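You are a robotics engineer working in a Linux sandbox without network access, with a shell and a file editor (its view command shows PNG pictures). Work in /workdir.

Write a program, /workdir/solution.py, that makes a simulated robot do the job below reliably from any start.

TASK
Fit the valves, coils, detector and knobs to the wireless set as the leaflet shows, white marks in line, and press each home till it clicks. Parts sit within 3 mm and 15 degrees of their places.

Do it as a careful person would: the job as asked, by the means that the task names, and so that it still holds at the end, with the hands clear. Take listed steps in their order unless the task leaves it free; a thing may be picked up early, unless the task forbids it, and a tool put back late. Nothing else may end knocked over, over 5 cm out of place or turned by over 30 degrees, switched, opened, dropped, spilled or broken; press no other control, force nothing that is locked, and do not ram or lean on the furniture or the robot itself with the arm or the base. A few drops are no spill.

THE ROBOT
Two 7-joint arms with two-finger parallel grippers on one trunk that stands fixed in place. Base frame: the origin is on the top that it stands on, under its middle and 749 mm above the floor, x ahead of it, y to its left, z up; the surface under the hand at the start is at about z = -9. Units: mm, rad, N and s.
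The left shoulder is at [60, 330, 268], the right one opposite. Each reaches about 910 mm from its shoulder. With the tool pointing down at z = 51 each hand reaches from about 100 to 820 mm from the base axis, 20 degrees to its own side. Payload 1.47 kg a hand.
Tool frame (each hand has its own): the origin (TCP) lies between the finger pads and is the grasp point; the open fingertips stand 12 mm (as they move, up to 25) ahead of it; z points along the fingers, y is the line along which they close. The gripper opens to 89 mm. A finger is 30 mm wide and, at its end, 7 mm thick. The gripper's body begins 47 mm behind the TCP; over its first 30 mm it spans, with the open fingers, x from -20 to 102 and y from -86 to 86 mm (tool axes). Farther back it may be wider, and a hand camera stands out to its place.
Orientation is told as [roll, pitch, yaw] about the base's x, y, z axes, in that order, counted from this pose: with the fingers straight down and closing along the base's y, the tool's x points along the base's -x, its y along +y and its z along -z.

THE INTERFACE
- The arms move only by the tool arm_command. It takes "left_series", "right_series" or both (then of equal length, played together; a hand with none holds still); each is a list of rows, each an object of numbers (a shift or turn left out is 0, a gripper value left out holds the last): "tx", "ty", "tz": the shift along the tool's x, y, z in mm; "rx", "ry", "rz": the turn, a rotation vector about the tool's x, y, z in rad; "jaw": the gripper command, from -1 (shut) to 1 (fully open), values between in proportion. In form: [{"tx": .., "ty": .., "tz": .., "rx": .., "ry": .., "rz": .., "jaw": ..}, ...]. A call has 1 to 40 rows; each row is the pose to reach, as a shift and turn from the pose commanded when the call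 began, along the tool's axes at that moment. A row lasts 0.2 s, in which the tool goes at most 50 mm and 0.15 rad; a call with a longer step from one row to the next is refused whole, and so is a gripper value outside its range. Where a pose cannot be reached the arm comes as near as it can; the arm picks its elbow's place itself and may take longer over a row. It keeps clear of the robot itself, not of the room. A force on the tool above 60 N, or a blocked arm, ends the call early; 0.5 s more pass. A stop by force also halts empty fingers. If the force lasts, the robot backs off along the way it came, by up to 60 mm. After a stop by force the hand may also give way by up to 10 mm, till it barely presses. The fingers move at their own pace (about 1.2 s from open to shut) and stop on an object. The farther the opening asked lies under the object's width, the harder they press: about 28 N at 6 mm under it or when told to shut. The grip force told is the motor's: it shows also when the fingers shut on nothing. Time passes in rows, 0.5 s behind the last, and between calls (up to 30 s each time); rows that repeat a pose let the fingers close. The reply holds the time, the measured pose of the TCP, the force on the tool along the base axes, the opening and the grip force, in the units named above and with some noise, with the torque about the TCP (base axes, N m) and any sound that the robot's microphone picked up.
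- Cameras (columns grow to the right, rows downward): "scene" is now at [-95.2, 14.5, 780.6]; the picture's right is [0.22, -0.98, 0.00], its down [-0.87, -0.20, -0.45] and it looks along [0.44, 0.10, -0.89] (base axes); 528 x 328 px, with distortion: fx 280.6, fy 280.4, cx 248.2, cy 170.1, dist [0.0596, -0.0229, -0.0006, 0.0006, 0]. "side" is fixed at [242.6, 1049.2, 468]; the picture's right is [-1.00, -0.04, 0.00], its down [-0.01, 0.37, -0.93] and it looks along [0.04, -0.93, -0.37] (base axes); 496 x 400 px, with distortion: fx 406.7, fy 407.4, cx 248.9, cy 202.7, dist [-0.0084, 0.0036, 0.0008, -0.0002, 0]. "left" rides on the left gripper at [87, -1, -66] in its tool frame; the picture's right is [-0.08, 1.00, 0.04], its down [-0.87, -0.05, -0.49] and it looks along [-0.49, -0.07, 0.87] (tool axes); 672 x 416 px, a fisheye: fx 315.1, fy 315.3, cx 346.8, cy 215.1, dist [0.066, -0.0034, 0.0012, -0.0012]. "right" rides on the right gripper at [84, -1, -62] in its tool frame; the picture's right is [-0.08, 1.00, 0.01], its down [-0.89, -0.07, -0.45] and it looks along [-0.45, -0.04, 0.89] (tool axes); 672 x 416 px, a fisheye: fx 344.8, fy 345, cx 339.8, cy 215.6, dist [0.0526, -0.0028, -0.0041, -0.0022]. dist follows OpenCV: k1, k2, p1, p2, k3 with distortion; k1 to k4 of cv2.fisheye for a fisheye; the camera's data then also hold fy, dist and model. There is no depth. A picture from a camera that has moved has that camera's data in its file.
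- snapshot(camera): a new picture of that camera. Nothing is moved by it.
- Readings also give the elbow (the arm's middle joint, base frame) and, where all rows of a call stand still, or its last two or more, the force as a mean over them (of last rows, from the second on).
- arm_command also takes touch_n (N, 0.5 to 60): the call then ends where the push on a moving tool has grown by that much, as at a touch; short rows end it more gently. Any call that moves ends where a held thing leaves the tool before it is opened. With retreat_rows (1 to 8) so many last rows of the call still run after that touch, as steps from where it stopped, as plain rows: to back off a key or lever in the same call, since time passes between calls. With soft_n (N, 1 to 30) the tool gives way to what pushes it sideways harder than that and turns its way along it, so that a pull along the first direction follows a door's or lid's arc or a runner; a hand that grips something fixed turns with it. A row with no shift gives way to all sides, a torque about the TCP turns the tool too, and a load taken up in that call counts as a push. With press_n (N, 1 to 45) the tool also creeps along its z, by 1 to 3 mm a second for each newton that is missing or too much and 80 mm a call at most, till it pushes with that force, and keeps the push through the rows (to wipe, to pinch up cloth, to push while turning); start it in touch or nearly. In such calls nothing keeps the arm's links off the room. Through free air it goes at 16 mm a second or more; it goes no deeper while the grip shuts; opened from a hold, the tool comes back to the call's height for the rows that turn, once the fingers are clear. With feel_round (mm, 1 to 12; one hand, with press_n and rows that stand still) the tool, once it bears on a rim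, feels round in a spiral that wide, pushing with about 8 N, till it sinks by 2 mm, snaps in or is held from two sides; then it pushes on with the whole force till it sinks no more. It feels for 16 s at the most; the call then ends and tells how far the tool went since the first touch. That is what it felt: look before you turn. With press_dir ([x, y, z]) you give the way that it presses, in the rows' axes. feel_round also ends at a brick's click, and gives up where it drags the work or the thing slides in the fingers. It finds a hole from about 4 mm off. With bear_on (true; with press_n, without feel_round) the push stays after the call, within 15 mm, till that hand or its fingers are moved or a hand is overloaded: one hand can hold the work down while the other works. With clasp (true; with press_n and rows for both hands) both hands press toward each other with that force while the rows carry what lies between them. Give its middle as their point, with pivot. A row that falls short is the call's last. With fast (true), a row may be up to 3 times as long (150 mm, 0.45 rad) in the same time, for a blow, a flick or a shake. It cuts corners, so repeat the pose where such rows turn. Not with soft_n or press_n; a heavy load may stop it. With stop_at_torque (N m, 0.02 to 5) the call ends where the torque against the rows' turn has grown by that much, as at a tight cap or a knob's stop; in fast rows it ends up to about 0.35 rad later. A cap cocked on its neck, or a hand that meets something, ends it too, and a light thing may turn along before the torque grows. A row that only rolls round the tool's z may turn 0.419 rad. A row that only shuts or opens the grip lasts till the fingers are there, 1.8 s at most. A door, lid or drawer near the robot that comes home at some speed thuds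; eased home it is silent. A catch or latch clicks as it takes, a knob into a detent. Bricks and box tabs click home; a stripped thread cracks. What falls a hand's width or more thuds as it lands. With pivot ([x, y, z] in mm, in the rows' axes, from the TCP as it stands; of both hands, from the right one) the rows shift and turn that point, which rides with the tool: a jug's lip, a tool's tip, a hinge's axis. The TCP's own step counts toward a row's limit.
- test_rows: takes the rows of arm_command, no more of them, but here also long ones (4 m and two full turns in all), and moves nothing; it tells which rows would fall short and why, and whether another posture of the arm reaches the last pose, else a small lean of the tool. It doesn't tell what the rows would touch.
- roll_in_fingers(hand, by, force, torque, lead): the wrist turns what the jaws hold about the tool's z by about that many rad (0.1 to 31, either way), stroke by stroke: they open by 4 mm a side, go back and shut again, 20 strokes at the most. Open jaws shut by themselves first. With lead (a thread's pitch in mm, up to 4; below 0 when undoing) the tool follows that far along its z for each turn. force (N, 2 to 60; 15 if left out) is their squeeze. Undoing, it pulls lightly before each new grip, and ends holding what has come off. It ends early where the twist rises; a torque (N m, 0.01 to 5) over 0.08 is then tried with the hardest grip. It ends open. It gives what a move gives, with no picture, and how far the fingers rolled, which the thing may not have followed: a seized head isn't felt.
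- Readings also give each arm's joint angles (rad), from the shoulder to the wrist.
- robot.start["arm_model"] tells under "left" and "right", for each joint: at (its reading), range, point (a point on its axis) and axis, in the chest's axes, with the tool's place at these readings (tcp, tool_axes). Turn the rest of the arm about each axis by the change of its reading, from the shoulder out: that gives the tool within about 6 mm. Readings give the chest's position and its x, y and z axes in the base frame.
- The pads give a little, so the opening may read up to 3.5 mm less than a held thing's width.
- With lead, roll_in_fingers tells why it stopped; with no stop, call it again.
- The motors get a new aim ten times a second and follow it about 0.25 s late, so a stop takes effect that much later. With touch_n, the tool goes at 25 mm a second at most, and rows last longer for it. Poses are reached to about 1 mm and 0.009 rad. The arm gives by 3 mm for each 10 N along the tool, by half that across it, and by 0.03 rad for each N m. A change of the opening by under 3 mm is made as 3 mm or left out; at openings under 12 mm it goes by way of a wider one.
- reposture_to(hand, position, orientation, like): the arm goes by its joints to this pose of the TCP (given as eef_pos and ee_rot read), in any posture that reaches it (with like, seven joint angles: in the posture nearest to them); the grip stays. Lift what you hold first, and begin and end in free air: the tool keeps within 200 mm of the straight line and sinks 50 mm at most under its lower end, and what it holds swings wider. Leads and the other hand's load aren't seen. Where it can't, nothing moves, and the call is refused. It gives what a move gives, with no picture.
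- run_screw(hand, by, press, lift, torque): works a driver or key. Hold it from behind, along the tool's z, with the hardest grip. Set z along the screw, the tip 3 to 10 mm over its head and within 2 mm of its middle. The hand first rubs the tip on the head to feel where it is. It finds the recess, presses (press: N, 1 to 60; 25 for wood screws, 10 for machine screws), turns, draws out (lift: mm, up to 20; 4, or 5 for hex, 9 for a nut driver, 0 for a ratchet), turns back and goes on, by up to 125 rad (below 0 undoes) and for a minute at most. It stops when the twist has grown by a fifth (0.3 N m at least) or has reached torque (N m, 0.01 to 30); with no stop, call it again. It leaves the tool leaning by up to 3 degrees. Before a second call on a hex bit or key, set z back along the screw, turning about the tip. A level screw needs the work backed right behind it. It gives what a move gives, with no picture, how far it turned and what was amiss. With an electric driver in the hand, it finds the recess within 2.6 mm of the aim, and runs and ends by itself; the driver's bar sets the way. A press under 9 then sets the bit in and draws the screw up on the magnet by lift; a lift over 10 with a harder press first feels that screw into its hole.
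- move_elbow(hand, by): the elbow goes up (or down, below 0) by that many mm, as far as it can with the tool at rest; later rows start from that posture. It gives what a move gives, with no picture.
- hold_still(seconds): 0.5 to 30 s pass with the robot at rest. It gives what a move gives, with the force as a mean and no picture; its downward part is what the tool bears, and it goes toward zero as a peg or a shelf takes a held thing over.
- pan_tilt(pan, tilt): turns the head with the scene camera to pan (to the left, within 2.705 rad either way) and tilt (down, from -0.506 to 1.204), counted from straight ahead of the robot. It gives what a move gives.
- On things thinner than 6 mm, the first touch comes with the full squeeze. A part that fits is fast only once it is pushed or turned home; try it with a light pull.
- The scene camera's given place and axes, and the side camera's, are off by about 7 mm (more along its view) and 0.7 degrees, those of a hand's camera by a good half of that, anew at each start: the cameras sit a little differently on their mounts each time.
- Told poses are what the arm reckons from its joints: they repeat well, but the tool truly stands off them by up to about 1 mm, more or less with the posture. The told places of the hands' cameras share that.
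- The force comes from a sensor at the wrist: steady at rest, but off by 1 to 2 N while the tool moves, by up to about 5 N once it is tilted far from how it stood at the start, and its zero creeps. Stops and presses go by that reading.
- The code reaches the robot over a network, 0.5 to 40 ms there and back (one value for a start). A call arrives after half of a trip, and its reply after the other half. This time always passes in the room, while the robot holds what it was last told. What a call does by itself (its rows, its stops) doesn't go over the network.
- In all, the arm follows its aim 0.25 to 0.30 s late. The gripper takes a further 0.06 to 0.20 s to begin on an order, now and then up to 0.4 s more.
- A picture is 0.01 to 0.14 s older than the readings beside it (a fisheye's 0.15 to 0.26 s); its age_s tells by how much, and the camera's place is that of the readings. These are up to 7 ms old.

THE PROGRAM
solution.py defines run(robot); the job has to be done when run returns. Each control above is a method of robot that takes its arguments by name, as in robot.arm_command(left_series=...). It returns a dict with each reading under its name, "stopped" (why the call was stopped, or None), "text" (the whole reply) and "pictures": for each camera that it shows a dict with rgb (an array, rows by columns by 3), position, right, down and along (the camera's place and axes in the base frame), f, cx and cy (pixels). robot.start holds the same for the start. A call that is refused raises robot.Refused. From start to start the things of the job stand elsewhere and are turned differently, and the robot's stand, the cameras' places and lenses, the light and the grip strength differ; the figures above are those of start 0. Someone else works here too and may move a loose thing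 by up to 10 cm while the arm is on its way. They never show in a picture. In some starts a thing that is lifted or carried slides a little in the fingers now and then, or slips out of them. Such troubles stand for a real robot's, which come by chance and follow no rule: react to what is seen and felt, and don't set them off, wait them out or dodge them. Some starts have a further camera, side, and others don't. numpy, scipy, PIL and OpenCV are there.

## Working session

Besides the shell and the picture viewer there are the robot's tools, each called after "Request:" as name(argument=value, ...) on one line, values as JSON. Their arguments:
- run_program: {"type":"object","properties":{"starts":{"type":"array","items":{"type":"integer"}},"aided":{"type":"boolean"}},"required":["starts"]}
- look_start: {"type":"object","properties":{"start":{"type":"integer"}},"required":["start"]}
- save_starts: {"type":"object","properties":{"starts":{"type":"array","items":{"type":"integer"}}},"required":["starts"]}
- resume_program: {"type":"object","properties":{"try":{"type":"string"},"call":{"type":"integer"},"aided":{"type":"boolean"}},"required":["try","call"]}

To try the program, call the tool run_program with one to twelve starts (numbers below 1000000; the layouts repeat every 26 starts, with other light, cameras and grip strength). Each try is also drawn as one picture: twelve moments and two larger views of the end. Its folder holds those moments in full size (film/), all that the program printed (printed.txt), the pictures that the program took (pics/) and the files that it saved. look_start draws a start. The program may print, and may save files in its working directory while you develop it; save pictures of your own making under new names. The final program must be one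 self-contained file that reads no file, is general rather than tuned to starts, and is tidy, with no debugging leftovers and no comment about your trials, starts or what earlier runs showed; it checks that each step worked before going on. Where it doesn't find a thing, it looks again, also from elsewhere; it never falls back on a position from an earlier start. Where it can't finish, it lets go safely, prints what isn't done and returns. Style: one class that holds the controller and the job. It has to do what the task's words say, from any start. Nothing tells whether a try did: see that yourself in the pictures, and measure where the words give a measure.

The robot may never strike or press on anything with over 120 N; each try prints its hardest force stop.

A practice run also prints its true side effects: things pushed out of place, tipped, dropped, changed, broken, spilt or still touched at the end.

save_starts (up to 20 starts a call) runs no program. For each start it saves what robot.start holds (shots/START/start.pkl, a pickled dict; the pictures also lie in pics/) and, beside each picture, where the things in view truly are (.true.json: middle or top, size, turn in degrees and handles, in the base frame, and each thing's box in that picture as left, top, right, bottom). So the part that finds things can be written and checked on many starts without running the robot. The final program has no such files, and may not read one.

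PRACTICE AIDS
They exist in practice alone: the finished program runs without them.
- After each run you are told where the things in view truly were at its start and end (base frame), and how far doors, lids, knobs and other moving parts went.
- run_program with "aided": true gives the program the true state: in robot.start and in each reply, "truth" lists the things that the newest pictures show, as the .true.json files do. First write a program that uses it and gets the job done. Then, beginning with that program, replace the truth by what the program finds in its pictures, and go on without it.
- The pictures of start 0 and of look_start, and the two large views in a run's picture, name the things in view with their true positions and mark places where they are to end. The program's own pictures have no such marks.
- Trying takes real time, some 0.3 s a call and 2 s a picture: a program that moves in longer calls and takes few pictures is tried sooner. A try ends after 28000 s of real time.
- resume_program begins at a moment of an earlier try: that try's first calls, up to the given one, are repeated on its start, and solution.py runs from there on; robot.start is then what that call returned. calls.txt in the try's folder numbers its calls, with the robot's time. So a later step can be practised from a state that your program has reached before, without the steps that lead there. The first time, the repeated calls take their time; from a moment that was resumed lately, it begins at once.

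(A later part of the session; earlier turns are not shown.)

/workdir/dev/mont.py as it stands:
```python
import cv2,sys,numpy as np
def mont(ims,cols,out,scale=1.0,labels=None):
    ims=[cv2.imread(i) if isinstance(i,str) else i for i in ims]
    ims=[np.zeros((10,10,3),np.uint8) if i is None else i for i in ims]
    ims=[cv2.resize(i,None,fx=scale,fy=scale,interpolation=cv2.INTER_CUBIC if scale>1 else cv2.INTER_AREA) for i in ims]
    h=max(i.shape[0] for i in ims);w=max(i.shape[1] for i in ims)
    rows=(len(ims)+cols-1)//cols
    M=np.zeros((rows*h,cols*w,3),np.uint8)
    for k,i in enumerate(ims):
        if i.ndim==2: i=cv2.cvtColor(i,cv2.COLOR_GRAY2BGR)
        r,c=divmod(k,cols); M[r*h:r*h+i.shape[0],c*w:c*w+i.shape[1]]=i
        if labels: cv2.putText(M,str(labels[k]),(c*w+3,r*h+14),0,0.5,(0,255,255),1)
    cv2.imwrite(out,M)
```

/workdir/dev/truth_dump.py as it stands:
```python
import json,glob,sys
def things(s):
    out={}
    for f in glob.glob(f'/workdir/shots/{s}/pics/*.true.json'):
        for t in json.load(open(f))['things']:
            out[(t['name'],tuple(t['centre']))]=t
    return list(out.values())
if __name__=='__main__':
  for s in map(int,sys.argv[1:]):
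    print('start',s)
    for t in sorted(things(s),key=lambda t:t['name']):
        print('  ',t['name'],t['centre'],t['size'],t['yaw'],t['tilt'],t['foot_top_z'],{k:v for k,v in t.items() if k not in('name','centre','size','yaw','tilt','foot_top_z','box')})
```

```bash
cd /workdir; python3 - <<'E'
import sys; sys.path.insert(0,'dev')
from truth_dump import things
import pickle
for s in range(26):
    T=things(s)
    d=pickle.load(open(f'shots/{s}/start.pkl','rb'))
    print(s, ' | '.join(f"{t['name'][:2]+t['name'].split()[-1][0]} {int(t['centre'][0])},{int(t['centre'][1])} y{int(t['yaw'])} t{t['tilt']}" for t in sorted(T,key=lambda t:t['name'])))
E
```

```text
0 blv 145,-61 y-43 t87 | cob 387,308 y-105 t0 | crd 611,448 y75 t90 | grv 152,80 y49 t87 | lel 607,17 y-102 t0 | orc 396,391 y-49 t91 | puc 223,427 y-3 t91 | rev 87,-191 y82 t87 | smk 148,255 y75 t0 | tuk 603,256 y-5 t0 | tuk 509,388 y139 t0 | wis 314,73 y-101 t0 | yev 451,-44 y-53 t87
1 blv 278,-243 y150 t101 | cob 266,354 y-77 t0 | crd 254,486 y84 t90 | grv 551,-210 y117 t87 | lel 575,143 y-85 t0 | orc 398,380 y-43 t91 | puc 475,445 y-162 t91 | rev 398,-317 y145 t87 | smk 90,475 y89 t0 | tuk 59,202 y-75 t0 | tuk 323,491 y-157 t0 | vab 358,-190 y-81 t0 | wis 315,96 y-80 t0 | yev 210,-148 y-131 t87
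2 blv 186,-191 y159 t87 | crd 207,601 y-169 t90 | grv 457,137 y-73 t87 | lel 581,243 y-78 t0 | orc 401,382 y-158 t91 | puc 429,558 y111 t91 | rev 113,-62 y164 t87 | smk 151,194 y-4 t0 | tuk 94,494 y-108 t0 | tuk 281,514 y51 t0 | vab 358,-139 y-65 t0 | wis 296,174 y-80 t0 | yev 511,-147 y19 t87
3 blv 429,-440 y-124 t87 | cob 294,235 y98 t90 | crd 426,59 y78 t90 | grv 542,-218 y-87 t87 | lel 617,54 y-77 t0 | orc 420,205 y161 t91 | puc 423,415 y-87 t91 | rev 234,-334 y146 t87 | smk 341,334 y-127 t0 | tuk 62,84 y99 t0 | tuk 226,351 y177 t0 | vab 359,-309 y-76 t0 | wis 296,-15 y-80 t0 | yev 501,-287 y94 t87
4 blv 126,65 y-139 t87 | crd 442,253 y-35 t90 | grv 146,-35 y2 t87 | lel 621,240 y-78 t0 | orc 80,538 y-172 t91 | puc 186,564 y-3 t91 | rev 234,-34 y126 t88 | smk 444,442 y161 t0 | tuk 253,552 y-79 t0 | tuk 437,625 y30 t0 | vab 342,-91 y101 t180 | wis 297,206 y-80 t0 | yev 202,-165 y-130 t87
5 blv 440,-385 y-161 t87 | cob 406,300 y-101 t0 | crd 454,-6 y-171 t90 | grv 451,-124 y72 t87 | lel 651,-52 y-96 t0 | orc 385,442 y51 t91 | puc 660,395 y162 t91 | rev 146,-250 y115 t87 | smk 192,294 y-4 t0 | tuk 467,160 y-98 t0 | tuk 562,346 y91 t0 | vab 312,-250 y-103 t0 | wis 247,51 y78 t0 | yev 464,-252 y-93 t87
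6 blv 487,-373 y-69 t87 | cob 346,161 y-91 t0 | crd 235,177 y-170 t90 | grv 448,-16 y81 t87 | lel 644,6 y-95 t0 | orc 256,367 y-148 t91 | puc 128,235 y-65 t91 | rev 459,-273 y-61 t87 | smk 211,120 y172 t0 | tuk 553,312 y122 t0 | tuk 375,281 y51 t0 | wis 231,-103 y94 t0 | yev 448,-151 y97 t87
7 blv 161,-6 y-37 t87 | cob 434,336 y-103 t0 | crd 164,172 y-47 t90 | grv 410,-199 y122 t87 | lel 659,-18 y-109 t0 | orc 294,478 y62 t91 | puc 651,455 y167 t91 | rev 100,-115 y-70 t87 | smk 591,280 y-52 t0 | tuk 519,424 y3 t0 | tuk 418,472 y29 t0 | vab 295,-189 y-104 t0 | wis 365,90 y-98 t0 | yev 235,-294 y-67 t87
8 blv 261,-116 y-108 t0 | crd 332,570 y-91 t90 | grv 269,-207 y-104 t87 | lel 581,170 y-93 t0 | orc 185,607 y101 t91 | puc 139,487 y87 t91 | rev 405,-38 y8 t87 | smk 430,349 y-23 t0 | tuk 402,678 y66 t0 | tuk 410,542 y80 t0 | vab 305,-88 y-100 t0 | wis 280,203 y87 t0 | yev 87,-10 y-174 t87
9 blv 150,-96 y73 t87 | crd 194,361 y84 t90 | grv 348,-300 y-180 t87 | lel 608,18 y-98 t0 | orc 337,518 y-109 t91 | puc 568,452 y86 t91 | rev 434,-92 y-176 t87 | smk 428,214 y-6 t0 | tuk 166,488 y147 t0 | tuk 519,375 y72 t0 | vab 321,-156 y-92 t0 | wis 311,131 y-92 t0 | yev 147,14 y148 t87
10 blv 913,-238 y-147 t87 | cob 309,4 y-4 t0 | crd 213,-52 y170 t90 | grv 879,99 y97 t87 | lel 668,259 y-2 t0 | orc 546,104 y85 t91 | puc 235,-162 y35 t91 | rev 769,-182 y110 t87 | smk 165,163 y7 t0 | tuk 132,-227 y58 t0 | tuk 154,73 y-21 t0 | wis 518,-201 y-134 t0 | yev 696,76 y-163 t87
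11 blv 129,-140 y-6 t87 | crd 900,-369 y-44 t90 | grv 373,-182 y45 t87 | lel 407,-412 y173 t0 | orc 555,-246 y179 t91 | puc 673,-74 y-93 t91 | rev 237,105 y63 t87 | smk 814,69 y99 t0 | tuk 749,-338 y-23 t0 | tuk 764,-443 y43 t0 | vab 213,-45 y123 t0 | wis 528,36 y-107 t0 | yev 240,-187 y135 t87
12 blv 70,-156 y-44 t87 | cob 321,144 y-118 t0 | crd 397,-79 y-32 t90 | grv 378,-336 y-149 t87 | lel 584,-163 y-105 t0 | orc 548,184 y72 t91 | puc 411,20 y-4 t91 | rev 385,-174 y147 t87 | smk 53,218 y41 t0 | tuk 132,198 y174 t0 | tuk 374,375 y-68 t0 | vab 258,-393 y-94 t0 | wis 266,-113 y-95 t0 | yev 347,-546 y-87 t87
13 blv 165,-426 y-159 t87 | cob 387,195 y-107 t0 | crd 140,201 y176 t90 | grv 463,-79 y162 t87 | lel 596,-122 y-102 t0 | orc 586,193 y-173 t91 | puc 313,443 y165 t91 | rev 45,-149 y-15 t87 | smk 249,221 y-7 t0 | tuk 510,166 y31 t0 | tuk 446,289 y177 t0 | vab 257,-383 y-82 t0 | wis 321,-77 y-105 t0 | yev 384,-361 y114 t87
14 blv 285,-364 y-175 t87 | cob 406,314 y-95 t0 | crd 272,385 y52 t90 | grv 459,-75 y-13 t87 | lel 628,1 y-104 t0 | orc 419,470 y30 t91 | puc 494,221 y103 t91 | rev 417,-187 y-106 t87 | smk 92,166 y138 t0 | tuk 195,430 y3 t0 | tuk 571,411 y-174 t0 | vab 258,-210 y-86 t0 | wis 307,75 y79 t0 | yev 104,-102 y141 t87
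15 blv 261,-255 y42 t87 | cob 337,292 y-92 t0 | crd 171,-10 y-100 t90 | grv 161,-102 y77 t87 | lel 646,35 y-81 t0 | orc 296,455 y86 t91 | puc 450,463 y-145 t91 | rev 486,-12 y-23 t87 | smk 452,308 y143 t0 | tuk 70,70 y122 t0 | tuk 96,218 y151 t0 | vab 385,-262 y95 t180 | wis 331,19 y-84 t0 | yev 167,-276 y-156 t87
16 
17 blv 300,-435 y-137 t87 | cob 188,60 y-46 t0 | crd 94,-189 y-82 t90 | grv 611,-296 y124 t87 | lel 568,26 y-48 t0 | orc 122,-40 y-117 t91 | puc 45,107 y-76 t91 | rev 411,-559 y21 t87 | smk 429,-97 y58 t0 | tuk 134,213 y-25 t0 | tuk 249,215 y-43 t0 | wis 332,-179 y-51 t0 | yev 558,-522 y153 t87
18 blv 472,-178 y-117 t87 | cob 418,260 y-84 t0 | crd 231,282 y-78 t90 | grv 314,-368 y-88 t99 | lel 674,-43 y-91 t0 | orc 430,416 y-176 t91 | puc 496,-17 y47 t91 | rev 140,-184 y87 t87 | smk 535,231 y-29 t0 | tuk 572,346 y-110 t0 | tuk 303,500 y23 t0 | vab 333,-276 y-104 t0 | wis 307,5 y79 t0 | yev 493,-294 y53 t87
19 blv 175,-398 y93 t87 | cob 309,235 y-53 t0 | crd 83,221 y-5 t90 | grv 454,-67 y-18 t87 | lel 597,59 y-81 t0 | orc 422,201 y-16 t91 | puc 419,50 y-111 t91 | rev 425,-263 y29 t99 | smk 148,304 y72 t0 | tuk 410,335 y-176 t0 | tuk 304,348 y72 t0 | vab 348,-316 y-76 t0 | wis 223,-38 y-104 t0 | yev 561,-213 y-46 t87
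20 blv 122,-148 y94 t87 | cob 292,231 y-83 t0 | crd 282,321 y-2 t90 | grv 268,-422 y-139 t87 | lel 612,17 y-85 t0 | orc 279,429 y-152 t91 | puc 86,103 y136 t91 | rev 462,-437 y43 t87 | smk 425,272 y-18 t0 | tuk 186,417 y-150 t0 | tuk 377,348 y171 t0 | vab 380,-318 y-100 t0 | wis 384,-34 y99 t0 | yev 167,-217 y107 t87
21 blv 471,-273 y-30 t87 | cob 283,209 y97 t90 | crd 422,173 y124 t90 | grv 372,-162 y-11 t87 | lel 612,-60 y-87 t0 | orc 373,303 y82 t91 | puc 97,212 y-139 t91 | rev 395,-27 y134 t87 | smk 341,122 y150 t0 | tuk 202,313 y105 t0 | tuk 261,441 y-120 t0 | vab 324,-335 y-82 t0 | wis 201,-62 y-87 t0 | yev 228,-483 y68 t87
22 blv 37,-437 y132 t87 | cob 325,153 y-93 t0 | crd 424,365 y107 t90 | grv 435,-395 y-37 t87 | lel 612,-68 y-95 t0 | orc 477,268 y-99 t91 | puc 114,-123 y-90 t91 | rev 441,-269 y-59 t87 | smk 349,293 y100 t0 | tuk 102,114 y140 t0 | tuk 180,211 y177 t0 | vab 284,-391 y-93 t0 | wis 276,-97 y-94 t0 | yev 276,-519 y-46 t87
23 
24 blv 334,-333 y-48 t87 | cob 351,192 y-102 t0 | crd 464,99 y-177 t90 | grv 392,-237 y-82 t87 | lel 603,-82 y-101 t0 | orc 214,437 y-26 t91 | puc 398,-38 y140 t91 | rev 404,-148 y-65 t87 | smk 65,236 y44 t0 | tuk 427,340 y10 t0 | tuk 282,364 y-49 t0 | vab 203,-347 y89 t180 | wis 231,-51 y78 t0 | yev 340,-491 y-155 t87
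25 blv 124,-60 y-133 t87 | cob 361,320 y-91 t90 | crd 200,295 y-152 t90 | grv 159,-192 y-138 t87 | lel 610,-1 y-89 t0 | orc 508,365 y125 t91 | puc 194,120 y88 t91 | rev 427,-379 y180 t87 | smk 473,189 y22 t0 | tuk 386,526 y-71 t0 | tuk 368,436 y-92 t0 | vab 327,-224 y-91 t180 | wis 349,70 y90 t0 | yev 234,-365 y-70 t87
```

View /workdir/runs/003_start15/pics/000_right.png

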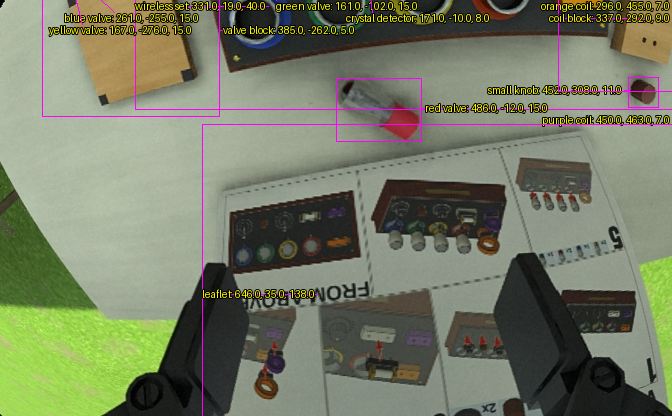

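```bash
cd /workdir; ls; ls runs; python3 - <<'E'
import pickle,numpy as np
np.set_printoptions(precision=3,suppress=True,linewidth=200)
for s in range(26):
    d=pickle.load(open(f'shots/{s}/start.pkl','rb'))
    o=[]
    for h in('left','right'):
        p=d['pictures'][h]; R=np.diag([-1,1,-1.])
        o.append(f"{h} {R@(p['position']-d[h+'_eef_pos'])} {R@p['along']} {R@p['right']} f{p['f']} {p['rgb'].shape[:2]}")
    print(s,list(d['pictures']),d['pictures']['scene']['f'],d['pictures']['scene']['position'],*o)
E
```

```text
dev
pics
runs
shots
start0
v
003_start15
0 ['scene', 'right', 'left', 'side'] 280.6 [-95.2  14.5 780.6] left [ 86.7  -0.6 -65.7] [-0.486 -0.07   0.871] [-0.075  0.996  0.038] f315.1 (416, 672) right [ 84.   -0.3 -62.1] [-0.449 -0.044  0.892] [-0.082  0.997  0.008] f344.8 (416, 672)
1 ['scene', 'right', 'left', 'side'] 230.2 [-92.6   6.1 781.6] left [ 92.1   3.4 -64.3] [-0.521  0.014  0.853] [0.044 0.999 0.011] f320.6 (416, 672) right [ 89.3  -4.6 -62.3] [-0.469  0.021  0.883] [ 0.005  1.    -0.02 ] f336.3 (416, 672)
2 ['scene', 'right', 'left', 'side'] 210.7 [-99.7  26.1 779.9] left [ 87.2  -2.3 -67.2] [-0.587 -0.031  0.809] [0.04  0.997 0.068] f301.6 (416, 672) right [ 92.8   3.2 -67.5] [-0.536  0.032  0.844] [0.073 0.997 0.008] f332.4 (416, 672)
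3 ['scene', 'right', 'left', 'side'] 241.8 [-95.1  -8.7 779.6] left [ 93.2  -2.5 -63.4] [-0.449  0.03   0.893] [0.096 0.995 0.014] f333.4 (416, 672) right [ 88.   -5.6 -61.5] [-0.536 -0.059  0.842] [0.004 0.997 0.073] f328.4 (416, 672)
4 ['scene', 'right', 'left', 'side'] 271.4 [-101.7   35.1  781.9] left [ 88.1  -2.8 -62. ] [-0.583  0.029  0.812] [0.094 0.995 0.031] f334.1 (416, 672) right [ 86.9   3.5 -66. ] [-0.544  0.012  0.839] [-0.05   0.998 -0.047] f341.1 (416, 672)
5 ['scene', 'right', 'left', 'side'] 241.5 [-89.8   3.7 784. ] left [ 91.2  -0.1 -66. ] [-0.558  0.055  0.828] [0.105 0.995 0.004] f350.4 (416, 672) right [ 92.1  -3.  -66.4] [-0.518  0.008  0.855] [-0.048  0.998 -0.038] f355.0 (416, 672)
6 ['scene', 'right', 'left', 'side'] 224.3 [-94.   -3.3 780.3] left [ 92.8   3.5 -64.3] [-0.508  0.023  0.861] [-0.049  0.997 -0.055] f343.8 (416, 672) right [ 91.6  -4.6 -65.8] [-0.517 -0.057  0.854] [-0.043  0.998  0.041] f334.3 (416, 672)
7 ['scene', 'right', 'left', 'side'] 263.5 [-93.6  13.  781.6] left [ 88.7  -0.3 -64.3] [-0.506 -0.055  0.861] [0.028 0.996 0.08 ] f345.2 (416, 672) right [ 87.8  -2.1 -64.7] [-0.495 -0.035  0.868] [-0.043  0.999  0.016] f339.6 (416, 672)
8 ['scene', 'right', 'left', 'side'] 240.4 [-100.3   26.6  779.6] left [ 94.1   3.5 -66.5] [-0.469 -0.053  0.881] [-0.004  0.998  0.058] f330.0 (416, 672) right [ 88.8  -2.5 -64.6] [-0.562  0.04   0.826] [ 0.07   0.998 -0.   ] f351.2 (416, 672)
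9 ['scene', 'right', 'left', 'side'] 231.2 [-92.5  14.7 782.9] left [ 90.6   1.1 -62.8] [-0.567 -0.05   0.822] [-0.071  0.997  0.011] f317.1 (416, 672) right [ 86.   -2.4 -61.8] [-0.579  0.063  0.813] [-0.025  0.995 -0.095] f319.7 (416, 672)
10 ['scene', 'right', 'left', 'side'] 243.0 [-91.6 -20.9 785.3] left [ 92.3  -5.6 -62.3] [-0.547  0.068  0.834] [ 0.023  0.998 -0.067] f335.7 (416, 672) right [ 88.1  -0.1 -61.5] [-0.567  0.055  0.822] [-0.026  0.996 -0.084] f351.2 (416, 672)
11 ['scene', 'right', 'left', 'side'] 223.4 [-88.4  -0.8 785.4] left [ 86.3   3.5 -64.9] [-0.522 -0.067  0.851] [-0.028  0.998  0.061] f324.7 (416, 672) right [ 90.8   0.3 -64. ] [-0.538  0.004  0.843] [-0.002  1.    -0.005] f356.8 (416, 672)
12 ['scene', 'right', 'left', 'side'] 213.1 [-95.   -4.8 779.5] left [ 90.3   4.5 -61.4] [-0.542  0.044  0.84 ] [ 0.013  0.999 -0.043] f337.2 (416, 672) right [ 84.   -2.  -62.5] [-0.519 -0.03   0.854] [-0.021  1.     0.022] f344.4 (416, 672)
13 ['scene', 'right', 'left', 'side'] 221.1 [-94.9  -3.8 779.5] left [ 87.5   4.3 -65.3] [-0.557  0.023  0.83 ] [ 0.007  1.    -0.023] f352.9 (416, 672) right [ 90.4  -1.3 -62.5] [-0.551 -0.06   0.833] [-0.032  0.998  0.051] f345.9 (416, 672)
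14 ['scene', 'right', 'left', 'side'] 235.3 [-94.    5.  780.3] left [ 87.4  -3.1 -59.7] [-0.529 -0.009  0.849] [-0.029  1.    -0.008] f319.7 (416, 672) right [ 87.7  -2.5 -62.5] [-0.551  0.035  0.834] [ 0.032  0.999 -0.021] f330.8 (416, 672)
15 ['scene', 'right', 'left', 'side'] 241.8 [-96.3   7.6 778.7] left [ 88.9   2.1 -64.9] [-0.442 -0.021  0.897] [-0.095  0.995 -0.023] f351.8 (416, 672) right [ 91.1  -2.8 -67.6] [-0.575 -0.025  0.818] [-0.043  0.999  0.   ] f343.8 (416, 672)
16 ['scene', 'right', 'left', 'side'] 261.0 [-95.5  24.9 783. ] left [ 94.6   1.4 -67.1] [-0.526 -0.03   0.85 ] [-0.024  1.     0.02 ] f341.7 (416, 672) right [ 90.5  -1.9 -64.3] [-0.456 -0.014  0.89 ] [0.054 0.998 0.043] f327.7 (416, 672)
17 ['scene', 'right', 'left', 'side'] 196.7 [-97.5 -18.  779.3] left [ 88.2  -2.1 -60.5] [-0.545  0.067  0.836] [-0.024  0.995 -0.095] f326.6 (416, 672) right [ 94.1   0.2 -64.3] [-0.506 -0.019  0.863] [0.06  0.997 0.057] f332.3 (416, 672)
18 ['scene', 'right', 'left', 'side'] 232.2 [-92.6   6.1 781.6] left [ 87.8   1.9 -61.7] [-0.547 -0.07   0.834] [-0.03   0.998  0.065] f318.7 (416, 672) right [ 89.4   5.2 -65.7] [-0.507  0.047  0.861] [0.108 0.994 0.01 ] f317.7 (416, 672)
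19 ['scene', 'right', 'left', 'side'] 201.2 [-92.5   1.  781.5] left [ 86.    2.8 -63.6] [-0.536  0.01   0.844] [0.075 0.997 0.036] f322.3 (416, 672) right [ 89.2  -0.2 -63.5] [-0.57  -0.032  0.821] [-0.055  0.999  0.001] f350.5 (416, 672)
20 ['scene', 'right', 'left', 'side'] 232.6 [-95.6  -4.6 778.9] left [ 84.6   3.3 -63.2] [-0.475  0.061  0.878] [ 0.034  0.998 -0.051] f319.0 (416, 672) right [ 87.7  -0.3 -61.8] [-0.561  0.072  0.825] [ 0.11   0.994 -0.013] f351.7 (416, 672)
21 ['scene', 'right', 'left', 'side'] 229.9 [-94.9 -11.8 780.3] left [ 90.5   3.  -66.6] [-0.499  0.035  0.866] [ 0.047  0.999 -0.013] f355.7 (416, 672) right [ 93.5   0.6 -65.8] [-0.465 -0.004  0.885] [-0.07   0.997 -0.032] f344.0 (416, 672)
22 ['scene', 'right', 'left', 'side'] 247.2 [-97.3  -7.4 777.8] left [ 92.4  -5.3 -64.2] [-0.585  0.026  0.811] [ 0.031  0.999 -0.009] f327.3 (416, 672) right [ 90.9   3.9 -63. ] [-0.517  0.057  0.854] [-0.054  0.994 -0.099] f322.1 (416, 672)
23 ['scene', 'right', 'left', 'side'] 228.5 [-94.1   4.8 780.1] left [ 88.4  -3.7 -63.8] [-0.521 -0.021  0.854] [-0.087  0.996 -0.029] f317.1 (416, 672) right [ 93.1   2.3 -61.9] [-0.46   0.015  0.888] [0.053 0.999 0.011] f324.5 (416, 672)
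24 ['scene', 'right', 'left', 'side'] 202.1 [-98.2  -3.9 776.8] left [ 82.6  -1.5 -61.9] [-0.578  0.059  0.814] [ 0.002  0.998 -0.071] f333.5 (416, 672) right [ 95.8  -5.4 -66.5] [-0.514 -0.026  0.857] [-0.018  1.     0.019] f328.2 (416, 672)
25 ['scene', 'right', 'left', 'side'] 236.2 [-94.3   5.5 780.1] left [ 86.8  -4.7 -65.6] [-0.467 -0.032  0.884] [-0.093  0.996 -0.014] f318.0 (416, 672) right [ 85.9  -0.8 -65.5] [-0.484  0.053  0.873] [ 0.018  0.999 -0.05 ] f341.0 (416, 672)
```

```bash
cd /workdir; cat > dev/base0.py <<'E'
import numpy as np, cv2, time, pickle, json
from scipy.spatial.transform import Rotation as Rot
R0=np.diag([-1.,1,-1])
def rz(a): return Rot.from_rotvec([0,0,a]).as_matrix()
def ry(a): return Rot.from_rotvec([0,a,0]).as_matrix()
def rx(a): return Rot.from_rotvec([a,0,0]).as_matrix()
def unit(v): v=np.asarray(v,float); return v/np.linalg.norm(v)
class B:
    def __init__(s,robot):
        s.r=robot; s.last=robot.start; s.cmd={h:s.pose(h) for h in('left','right')}
        s.n=0; s.mount={}
        for h in ('left','right'):
            pic=robot.start['pictures'].get(h) or robot.snapshot(camera=h)['pictures'][h]
            p,R=s.pose(h); C=np.array([pic['right'],pic['down'],pic['along']]).T
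            s.mount[h]=(R.T@(pic['position']-p),R.T@C)
    def pose(s,h):
        return np.array(s.last[h+'_eef_pos'],float),Rot.from_euler('xyz',s.last[h+'_ee_rot']).as_matrix()@R0
    def rows(s,h,p,R,jaw=None,v=45,w=0.14,hold=0):
        p0,Rc=s.cmd[h]; d=Rc.T@(np.asarray(p)-p0); rv=Rot.from_matrix(Rc.T@R).as_rotvec()
        n=int(max(1,np.ceil(np.linalg.norm(d)/v),np.ceil(np.linalg.norm(rv)/w)))
        out=[]
        for i in list(range(1,n+1))+[n]*hold:
            row=dict(zip(('tx','ty','tz','rx','ry','rz'),map(float,np.r_[d,rv]*i/n)))
            if jaw is not None: row['jaw']=jaw
            out.append(row)
        return out
    def move(s,h,p,R=None,jaw=None,v=45,w=0.14,hold=0,**kw):
        R=s.cmd[h][1] if R is None else R
        t=time.time()
        s.last=s.r.arm_command(**{h+'_series':s.rows(h,p,R,jaw,v,w,hold)},**kw)
        s.cmd[h]=(np.array(p,float),R)
        pp,RR=s.pose(h)
        e=np.linalg.norm(pp-p); a=np.linalg.norm(Rot.from_matrix(RR.T@R).as_rotvec())
        print(f"move {h} {np.round(p,1)} err {np.round(pp-p,1)} {a:.4f} stop {s.last['stopped']} F {s.last[h+'_contact_force']} w {s.last[h+'_gripper_width']} t {s.last['time_s']} real {time.time()-t:.1f} pics {list(s.last.get('pictures',{}))} q {s.last[h+'_joint angles']}")
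        if s.last['stopped'] or e>5 or a>0.05 or kw: s.cmd[h]=(pp,RR)
        return s.last
    def campose(s,h,target,along,dist,down):
        a=unit(along); d=np.asarray(down,float); d=unit(d-a*(d@a)); C=np.array([np.cross(d,a),d,a]).T
        R=C@s.mount[h][1].T; R=Rot.from_matrix(R).as_matrix()
        return np.asarray(target)-a*dist-R@s.mount[h][0],R
    def snap(s,h,tag):
        t=time.time()
        r=s.r.snapshot(camera=h); pic=dict(r['pictures'][h]); s.last=r
        pic['read']={k:v for k,v in r.items() if k not in('pictures','text')}
        pickle.dump(pic,open(f'{s.n:03d}_{tag}.pkl','wb')); s.n+=1
        print('snap',tag,round(time.time()-t,1))
        return pic
E
cat dev/base0.py - > solution.py <<'E'
def run(robot):
    b=B(robot)
    T={}
    tr=robot.start['truth']; print(type(tr), json.dumps(tr)[:3000])
    for t in (tr['things'] if isinstance(tr,dict) else tr): T.setdefault(t['name'],t)
    r=b.move('right',[430,-31,300]); print(r['text']); print(r.keys())
    L=T['leaflet']; c=np.array(L['centre']); Rl=rz(np.radians(L['yaw']))
    fw=Rl[:,1]; right=Rl[:,0]
    al=unit(fw*np.cos(.6)+np.array([0,0,-np.sin(.6)])); up=unit(np.cross(right,al))
    b.move('left',[343,400,335])
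    b.move('right',*b.campose('right',c,al,290,[0,0,1])); b.snap('right','leaf')
    for du,dv in[(130,55),(10,55),(-100,55),(-100,-60),(10,-60),(130,-60)]:
        b.move('right',*b.campose('right',c+right*du+up*dv,al,175,[0,0,1])); b.snap('right','leaf')
    S=T['wireless set']; c=np.array(S['centre']); c[2]=S['foot_top_z'][1]; Rs=rz(np.radians(S['yaw']))
    b.move('right',[400,-50,250],R0)
    for du in(110,0):
        b.move('right',*b.campose('right',c+Rs[:,0]*du,[0,0,-1],160,Rs[:,1])); b.snap('right','set')
    for du,dv in((110,40),(110,-30)):
        b.move('right',c+Rs[:,0]*du+Rs[:,1]*dv+[0,0,30],Rs@rz(np.pi/2)@R0); b.snap('right','setlow')
    b.move('right',[330,-200,200],R0)
    V=np.array(T['blue valve']['centre'])
    for yaw in (-1.2,0,1.2,2.4):
        b.move('right',V+[0,0,45],rz(yaw)@R0); b.snap('right','valve')
    b.move('right',[330,-300,250],R0)
    b.move('left',*b.campose('left',c+Rs[:,0]*-100,[0,0,-1],160,Rs[:,1])); b.snap('left','set')
    for du,dv in((-110,40),(-90,-30)):
        b.move('left',c+Rs[:,0]*du+Rs[:,1]*dv+[0,0,30],Rs@rz(np.pi/2)@R0); b.snap('left','setlow')
    for n in('orange coil','purple coil','small knob'):
        V=np.array(T[n]['centre'])
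        b.move('left',V+[0,0,130],R0)
        for yaw in (-1.2,0,1.2):
            b.move('left',V+[0,0,40],rz(yaw)@R0); b.snap('left',n.split()[0])
    b.move('left',[343,400,335],R0)
    print(robot.test_rows(left_series=[{'tx':-900}])['text'])
    r=robot.test_rows(left_series=[{'tx':-50}]); print({k:v for k,v in r.items() if k!='pictures'})
    r=robot.pan_tilt(pan=0,tilt=1.0); print(r['text'],list(r['pictures']))
E
```

```text
(no output)
```

Request:
run_program(starts=[15], aided=true)

```text
start 15: the program ran to its end; ended at 67 s after 66 calls; force stops 0; side effects: none; picture: runs/004_start15/film.png
truly, at the start (base frame, mm): wireless set middle [331.0, 19.0, 40.0], turned -84.0 degrees; green valve middle [161.0, -102.0, 15.0], turned 77.0 degrees; red valve middle [486.0, -12.0, 15.0], turned -23.0 degrees; blue valve middle [261.0, -255.0, 15.0], turned 42.0 degrees; yellow valve middle [167.0, -276.0, 15.0], turned -156.0 degrees; orange coil middle [296.0, 455.0, 7.0], turned 86.0 degrees; purple coil middle [450.0, 463.0, 7.0], turned -145.0 degrees; crystal detector middle [171.0, -10.0, 8.0], turned -100.0 degrees; tuning knob middle [70.0, 70.0, 11.0], turned 122.0 degrees; small knob middle [452.0, 308.0, 11.0], turned 143.0 degrees; tuning knob middle [96.0, 218.0, 11.0], turned 151.0 degrees; leaflet middle [646.0, 35.0, 138.0], turned -81.0 degrees; coil block middle [337.0, 292.0, 9.0], turned -92.0 degrees; valve block middle [385.0, -262.0, 5.0], turned 95.0 degrees
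truly, at the end (base frame, mm): wireless set middle [331.0, 19.0, 40.0], turned -84.0 degrees; green valve middle [161.0, -102.0, 15.0], turned 77.0 degrees; red valve middle [486.0, -12.0, 15.0], turned -23.0 degrees; blue valve middle [261.0, -255.0, 15.0], turned 42.0 degrees; yellow valve middle [167.0, -276.0, 15.0], turned -156.0 degrees; orange coil middle [296.0, 455.0, 7.0], turned 86.0 degrees; purple coil middle [450.0, 463.0, 7.0], turned -145.0 degrees; crystal detector middle [171.0, -10.0, 8.0], turned -100.0 degrees; tuning knob middle [70.0, 70.0, 11.0], turned 122.0 degrees; small knob middle [452.0, 308.0, 11.0], turned 143.0 degrees; tuning knob middle [96.0, 218.0, 11.0], turned 151.0 degrees; valve block middle [385.0, -262.0, 5.0], turned 95.0 degrees; coil block middle [337.0, 292.0, 9.0], turned -92.0 degrees
size': [348.0, 179.0, 83.0], 'yaw': -84.0, 'tilt': 0, 'foot_top_z': [-1.0, 81.0]}, {'name': 'green valve', 'centre': [161.0, -102.0, 15.0], 'size': [36.0, 37.0, 83.0], 'yaw': 77.0, 'tilt': 87, 'foot_top_z': [-9.0, 39.0]}, {'name': 'red valve', 'centre': [486.0, -12.0, 15.0], 'size': [36.0, 37.0, 83.0], 'yaw': -23.0, 'tilt': 87, 'foot_top_z': [-9.0, 39.0]}, {'name': 'blue valve', 'centre': [261.0, -255.0, 15.0], 'size': [36.0, 37.0, 83.0], 'yaw': 42.0, 'tilt': 87, 'foot_top_z': [-9.0, 39.0]}, {'name': 'yellow valve', 'centre': [167.0, -276.0, 15.0], 'size': [36.0, 37.0, 83.0], 'yaw': -156.0, 'tilt': 87, 'foot_top_z': [-9.0, 39.0]}, {'name': 'orange coil', 'centre': [296.0, 455.0, 7.0], 'size': [58.0, 18.0, 82.0], 'yaw': 86.0, 'tilt': 91, 'foot_top_z': [-2.0, 17.0]}, {'name': 'purple coil', 'centre': [450.0, 463.0, 7.0], 'size': [46.0, 18.0, 70.0], 'yaw': -145.0, 'tilt': 91, 'foot_top_z': [-2.0, 17.0]}, {'name': 'crystal detector', 'centre':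 [171.0, -10.0, 8.0], 'size': [50.0, 18.0, 45.0], 'yaw': -100.0, 'tilt': 90, 'foot_top_z': [-1.0, 17.0]}, {'name': 'tuning knob', 'centre': [70.0, 70.0, 11.0], 'size': [44.0, 44.0, 24.0], 'yaw': 122.0, 'tilt': 0, 'foot_top_z': [-1.0, 22.0]}, {'name': 'small knob', 'centre': [452.0, 308.0, 11.0], 'size': [24.0, 24.0, 24.0], 'yaw': 143.0, 'tilt': 0, 'foot_top_z': [-1.0, 22.0]}, {'name': 'tuning knob', 'centre': [96.0, 218.0, 11.0], 'size': [44.0, 44.0, 24.0], 'yaw': 151.0, 'tilt': 0, 'foot_top_z': [-1.0, 22.0]}, {'name': 'valve block', 'centre': [385.0, -262.0, 5.0], 'size': [124.0, 129.0, 12.0], 'yaw': 95.0, 'tilt': 180, 'foot_top_z': [-1.0, 11.0]}, {'name': 'coil block', 'centre': [337.0, 292.0, 9.0], 'size': [80.0, 149.0, 20.0], 'yaw': -92.0, 'tilt': 0, 'foot_top_z': [-1.0, 19.0]}]}
time_s: 67.5
left_eef_pos: [342.7, 400.1, 335.1]
left_ee_rot: [-0.002, 0.004, 0.003]
left_contact_force: [-0.1, 0.2, -0.2]
left_moment: [-0.04, -0.02, -0.01]
left_gripper_width: 88.8
left_gripper_force: 0.1
left_joint angles: [1.672, -1.531, -0.634, 2.154, -0.888, 2.279, -2.173]
left_elbow: [120.1, 615.9, 322.1]
right_eef_pos: [330.4, -299.6, 249.9]
right_ee_rot: [-0.002, -0.002, -0.003]
right_contact_force: [-0.3, -0.4, 0.0]
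right_moment: [0.05, -0.05, 0.0]
right_gripper_width: 88.8
right_gripper_force: 0.0
right_joint angles: [1.574, -1.433, -0.813, 2.487, -0.86, 1.881, -2.047]
right_elbow: [99.2, -614.9, 343.9]
chest position: [-0.1, -0.1, 268.0]
chest axes: [[1.0, 0.0, 0.0], [0.0, 1.0, 0.0], [0.0, 0.0, 1.0]]
head pan, tilt: [0.0, 1.0] []
```

```bash
cd /workdir; ls runs/004_start15 runs/004_start15/pics | tr '\n' ' '; cut -c1-260 runs/004_start15/printed.txt | sed -n '2,45p'; grep -n -A6 -i "row" runs/004_start15/printed.txt | cut -c1-400 | head -30; head -20 runs/004_start15/calls.txt
```

```text
runs/004_start15: 000_leaf.pkl 001_leaf.pkl 002_leaf.pkl 003_leaf.pkl 004_leaf.pkl 005_leaf.pkl 006_leaf.pkl 007_set.pkl 008_set.pkl 009_setlow.pkl 010_setlow.pkl 011_valve.pkl 012_valve.pkl 013_valve.pkl 014_valve.pkl 015_set.pkl 016_setlow.pkl 017_setlow.pkl 018_orange.pkl 019_orange.pkl 020_orange.pkl 021_purple.pkl 022_purple.pkl 023_purple.pkl 024_small.pkl 025_small.pkl 026_small.pkl calls.txt film film.png pics printed.txt solution.py  runs/004_start15/pics: 000_left.json 000_left.png 000_right.json 000_right.png 000_scene.json 000_scene.png 000_side.json 000_side.png 004_right.json 004_right.png 007_right.json 007_right.png 009_right.json 009_right.png 011_right.json 011_right.png 014_right.json 014_right.png 016_right.json 016_right.png 018_right.json 018_right.png 022_right.json 022_right.png 024_right.json 024_right.png 026_right.json 026_right.png 029_right.json 029_right.png 032_right.json 032_right.png 035_right.json 035_right.png 037_right.json 037_right.png 039_right.json 039_right.png 043_left.json 043_left.png 045_left.json 045_left.png 048_left.json 048_left.png 051_left.json 051_left.png 053_left.json 053_left.png 056_left.json 056_left.png 060_left.json 060_left.png 062_left.json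 062_left.png 064_left.json 064_left.png 068_left.json 068_left.png 070_left.json 070_left.png 073_left.json 073_left.png move right [430 -31 300] err [0. 0. 0.] 0.0000 stop None F [-0.4, -0.2, 0.0] w 88.8 t 1.3 real 0.9 pics [] q [0.548, -0.012, 0.131, 1.848, 0.002, 1.306, -2.463]
time_s: 1.3
left_eef_pos: [343.7, 310.5, 335.0]
left_ee_rot: [0.0, 0.0, 0.0]
left_contact_force: [-0.1, 0.1, 0.1]
left_moment: [-0.01, -0.01, 0.0]
left_gripper_width: 88.8
left_gripper_force: 0.1
left_joint angles: [1.398, -1.105, -0.698, 2.248, -0.635, 1.826, -2.286]
left_elbow: [51.9, 576.1, 435.0]
right_eef_pos: [430.0, -31.0, 300.0]
right_ee_rot: [0.0, 0.0, 0.0]
right_contact_force: [-0.4, -0.2, 0.0]
right_moment: [0.02, -0.06, 0.0]
right_gripper_width: 88.8
right_gripper_force: 0.1
right_joint angles: [0.548, -0.012, 0.131, 1.848, 0.002, 1.306, -2.463]
right_elbow: [98.0, -299.0, 562.1]
right joints allow a turn about the tool's z of: [5.411, -0.524]
chest position: [-0.1, -0.1, 268.0]
chest axes: [[1.0, 0.0, 0.0], [0.0, 1.0, 0.0], [0.0, 0.0, 1.0]]
head pan, tilt: [0.119, 1.134]
dict_keys(['stopped', 'text', 'time_s', 'left_eef_pos', 'left_ee_rot', 'left_contact_force', 'left_moment', 'left_gripper_width', 'left_gripper_force', 'left_joint angles', 'left_elbow', 'right_eef_pos', 'right_ee_rot', 'right_contact_force', 'right_moment', '
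move left [343 400 335] err [-0.1 -1.   0.1] 0.0000 stop None F [0.2, -0.2, -0.1] w 88.8 t 3.0 real 1.1 pics [] q [1.288, -1.236, -0.724, 2.211, -0.738, 1.95, -2.461]
move right [516.   21.2 270.2] err [-0.4  0.4  0.5] 0.0061 stop None F [0.3, 0.1, 0.4] w 88.8 t 4.1 real 0.8 pics [] q [0.571, 0.119, 0.152, 1.876, -0.269, 0.864, -2.478]
snap leaf 1.0
move right [660.7 -87.4 250.6] err [0.1 1.  0.7] 0.0039 stop None F [0.1, 0.6, 0.8] w 88.8 t 5.6 real 0.9 pics [] q [0.344, 0.347, 0.075, 1.641, -0.154, 0.815, -2.848]
snap leaf 0.9
move right [642.   31.1 250.6] err [ 0.2 -0.2 -0. ] 0.0068 stop None F [0.4, 0.0, 0.6] w 88.8 t 6.8 real 0.8 pics [] q [0.517, 0.503, 0.106, 1.407, -0.257, 0.93, -2.616]
snap leaf 0.8
move right [624.8 139.7 250.6] err [0.6 0.2 0.2] 0.0027 stop None F [0.6, 0.1, 0.4] w 88.8 t 8.8 real 1.3 pics [] q [0.707, 0.759, 0.077, 0.984, -0.279, 1.115, -2.499]
snap leaf 0.7
move right [560.6 129.6 155.7] err [0.2 0.7 1.3] 0.0027 stop None F [0.5, 0.4, 0.3] w 88.8 t 10.7 real 1.1 pics [] q [0.738, 0.588, 0.072, 1.531, -0.361, 0.766, -2.321]
snap leaf 0.8
move right [577.8  20.9 155.7] err [ 0.2  0.2 -0.5] 0.0027 stop None F [0.3, 0.5, 0.4] w 88.8 t 12.5 real 1.1 pics [] q [0.557, 0.398, 0.08, 1.841, -0.337, 0.611, -2.468]
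snap leaf 0.8
move right [596.6 -97.6 155.7] err [-0.   1.6  0.3] 0.0052 stop None F [0.2, 0.2, 0.2] w 88.8 t 13.7 real 0.7 pics [] q [0.382, 0.262, 0.047, 2.051, -0.218, 0.494, -2.745]
snap leaf 0.7
move right [400 -50 250] err [0.1 0.3 0.4] 0.0028 stop None F [-0.2, -0.4, 0.2] w 88.8 t 15.4 real 1.0 pics [] q [0.494, -0.113, 0.187, 2.1, 0.024, 1.152, -2.471]
move right [377.  -80.  133.4] err [0.6 0.9 0.4] 0.0046 stop None F [-0.9, -0.5, 0.1] w 88.8 t 16.9 real 1.0 pics [] q [0.407, 0.346, 0.133, 1.89, 0.208, 1.473, -2.824]
snap set 1.0
move right [365.5  29.4 133.4] err [0.4 0.1 0.2] 0.0033 stop None F [-1.3, -0.9, 0.0] w 88.8 t 18.8 real 1.1 pics [] q [0.553, 0.513, 0.178, 1.651, 0.26, 1.496, -2.644]
snap set 0.8
move right [382.3 -86.2 111. ] err [0.2 0.5 0.1] 0.0028 stop None F [-0.2, -0.1, 0.1] w 88.8 t 21.1 real 1.4 pics [] q [0.531, -0.031, 0.117, 2.445, 0.01, 0.728, -2.606]
87:left hand would fall short: row 1 (row 1: joint 7 at its end (1 is at the shoulder); short by 545.0 mm and 0.0 rad; no clear posture reaches the last pose from here)
88:{'stopped': None, 'text': 'every row is in reach', 'every row is in reach': '', 'truth': [{'name': 'wireless set', 'centre': [331.0, 19.0, 40.0], 'size': [348.0, 179.0, 83.0], 'yaw': -84.0, 'tilt': 0, 'foot_top_z': [-1.0, 81.0]}, {'name': 'green valve', 'centre': [161.0, -102.0, 15.0], 'size': [36.0, 37.0, 83.0], 'yaw': 77.0, 'tilt': 87, 'foot_top_z': [-9.0, 39.0]}, {'name': 'red valve', 'centr
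89-time_s: 67.5
90-left_eef_pos: [342.7, 400.1, 335.1]
91-left_ee_rot: [-0.002, 0.004, 0.003]
92-left_contact_force: [-0.1, 0.2, -0.2]
93-left_moment: [-0.04, -0.02, -0.01]
94-left_gripper_width: 88.8
1 1.3 s arm_command
2 3.0 s arm_command
3 4.1 s arm_command
4 4.1 s snapshot
5 5.6 s arm_command
6 5.6 s snapshot
7 6.8 s arm_command
8 6.8 s snapshot
9 8.8 s arm_command
10 8.8 s snapshot
11 10.7 s arm_command
12 10.7 s snapshot
13 12.5 s arm_command
14 12.5 s snapshot
15 13.7 s arm_command
16 13.7 s snapshot
17 15.4 s arm_command
18 16.9 s arm_command
19 16.9 s snapshot
20 18.8 s arm_command
```

```bash
cd /workdir; cat > dev/show.py <<'E'
import sys,pickle,cv2,os
sys.path.insert(0,'/workdir/dev')
from mont import mont
out,cols,scale=sys.argv[1],int(sys.argv[2]),float(sys.argv[3])
fs=sys.argv[4:]
mont([pickle.load(open(f,'rb'))['rgb'][...,::-1].copy() if f.endswith('pkl') else f for f in fs],cols,f'/workdir/v/{out}.png',scale,[os.path.basename(f)[:-4] for f in fs])
E
cd runs/004_start15; python3 ../../dev/show.py a 2 1.4 00[0-5]*.pkl;  python3 ../../dev/show.py b 2 1.4 00[6-9]*.pkl 015*.pkl 016*.pkl
```

```text
(no output)
```

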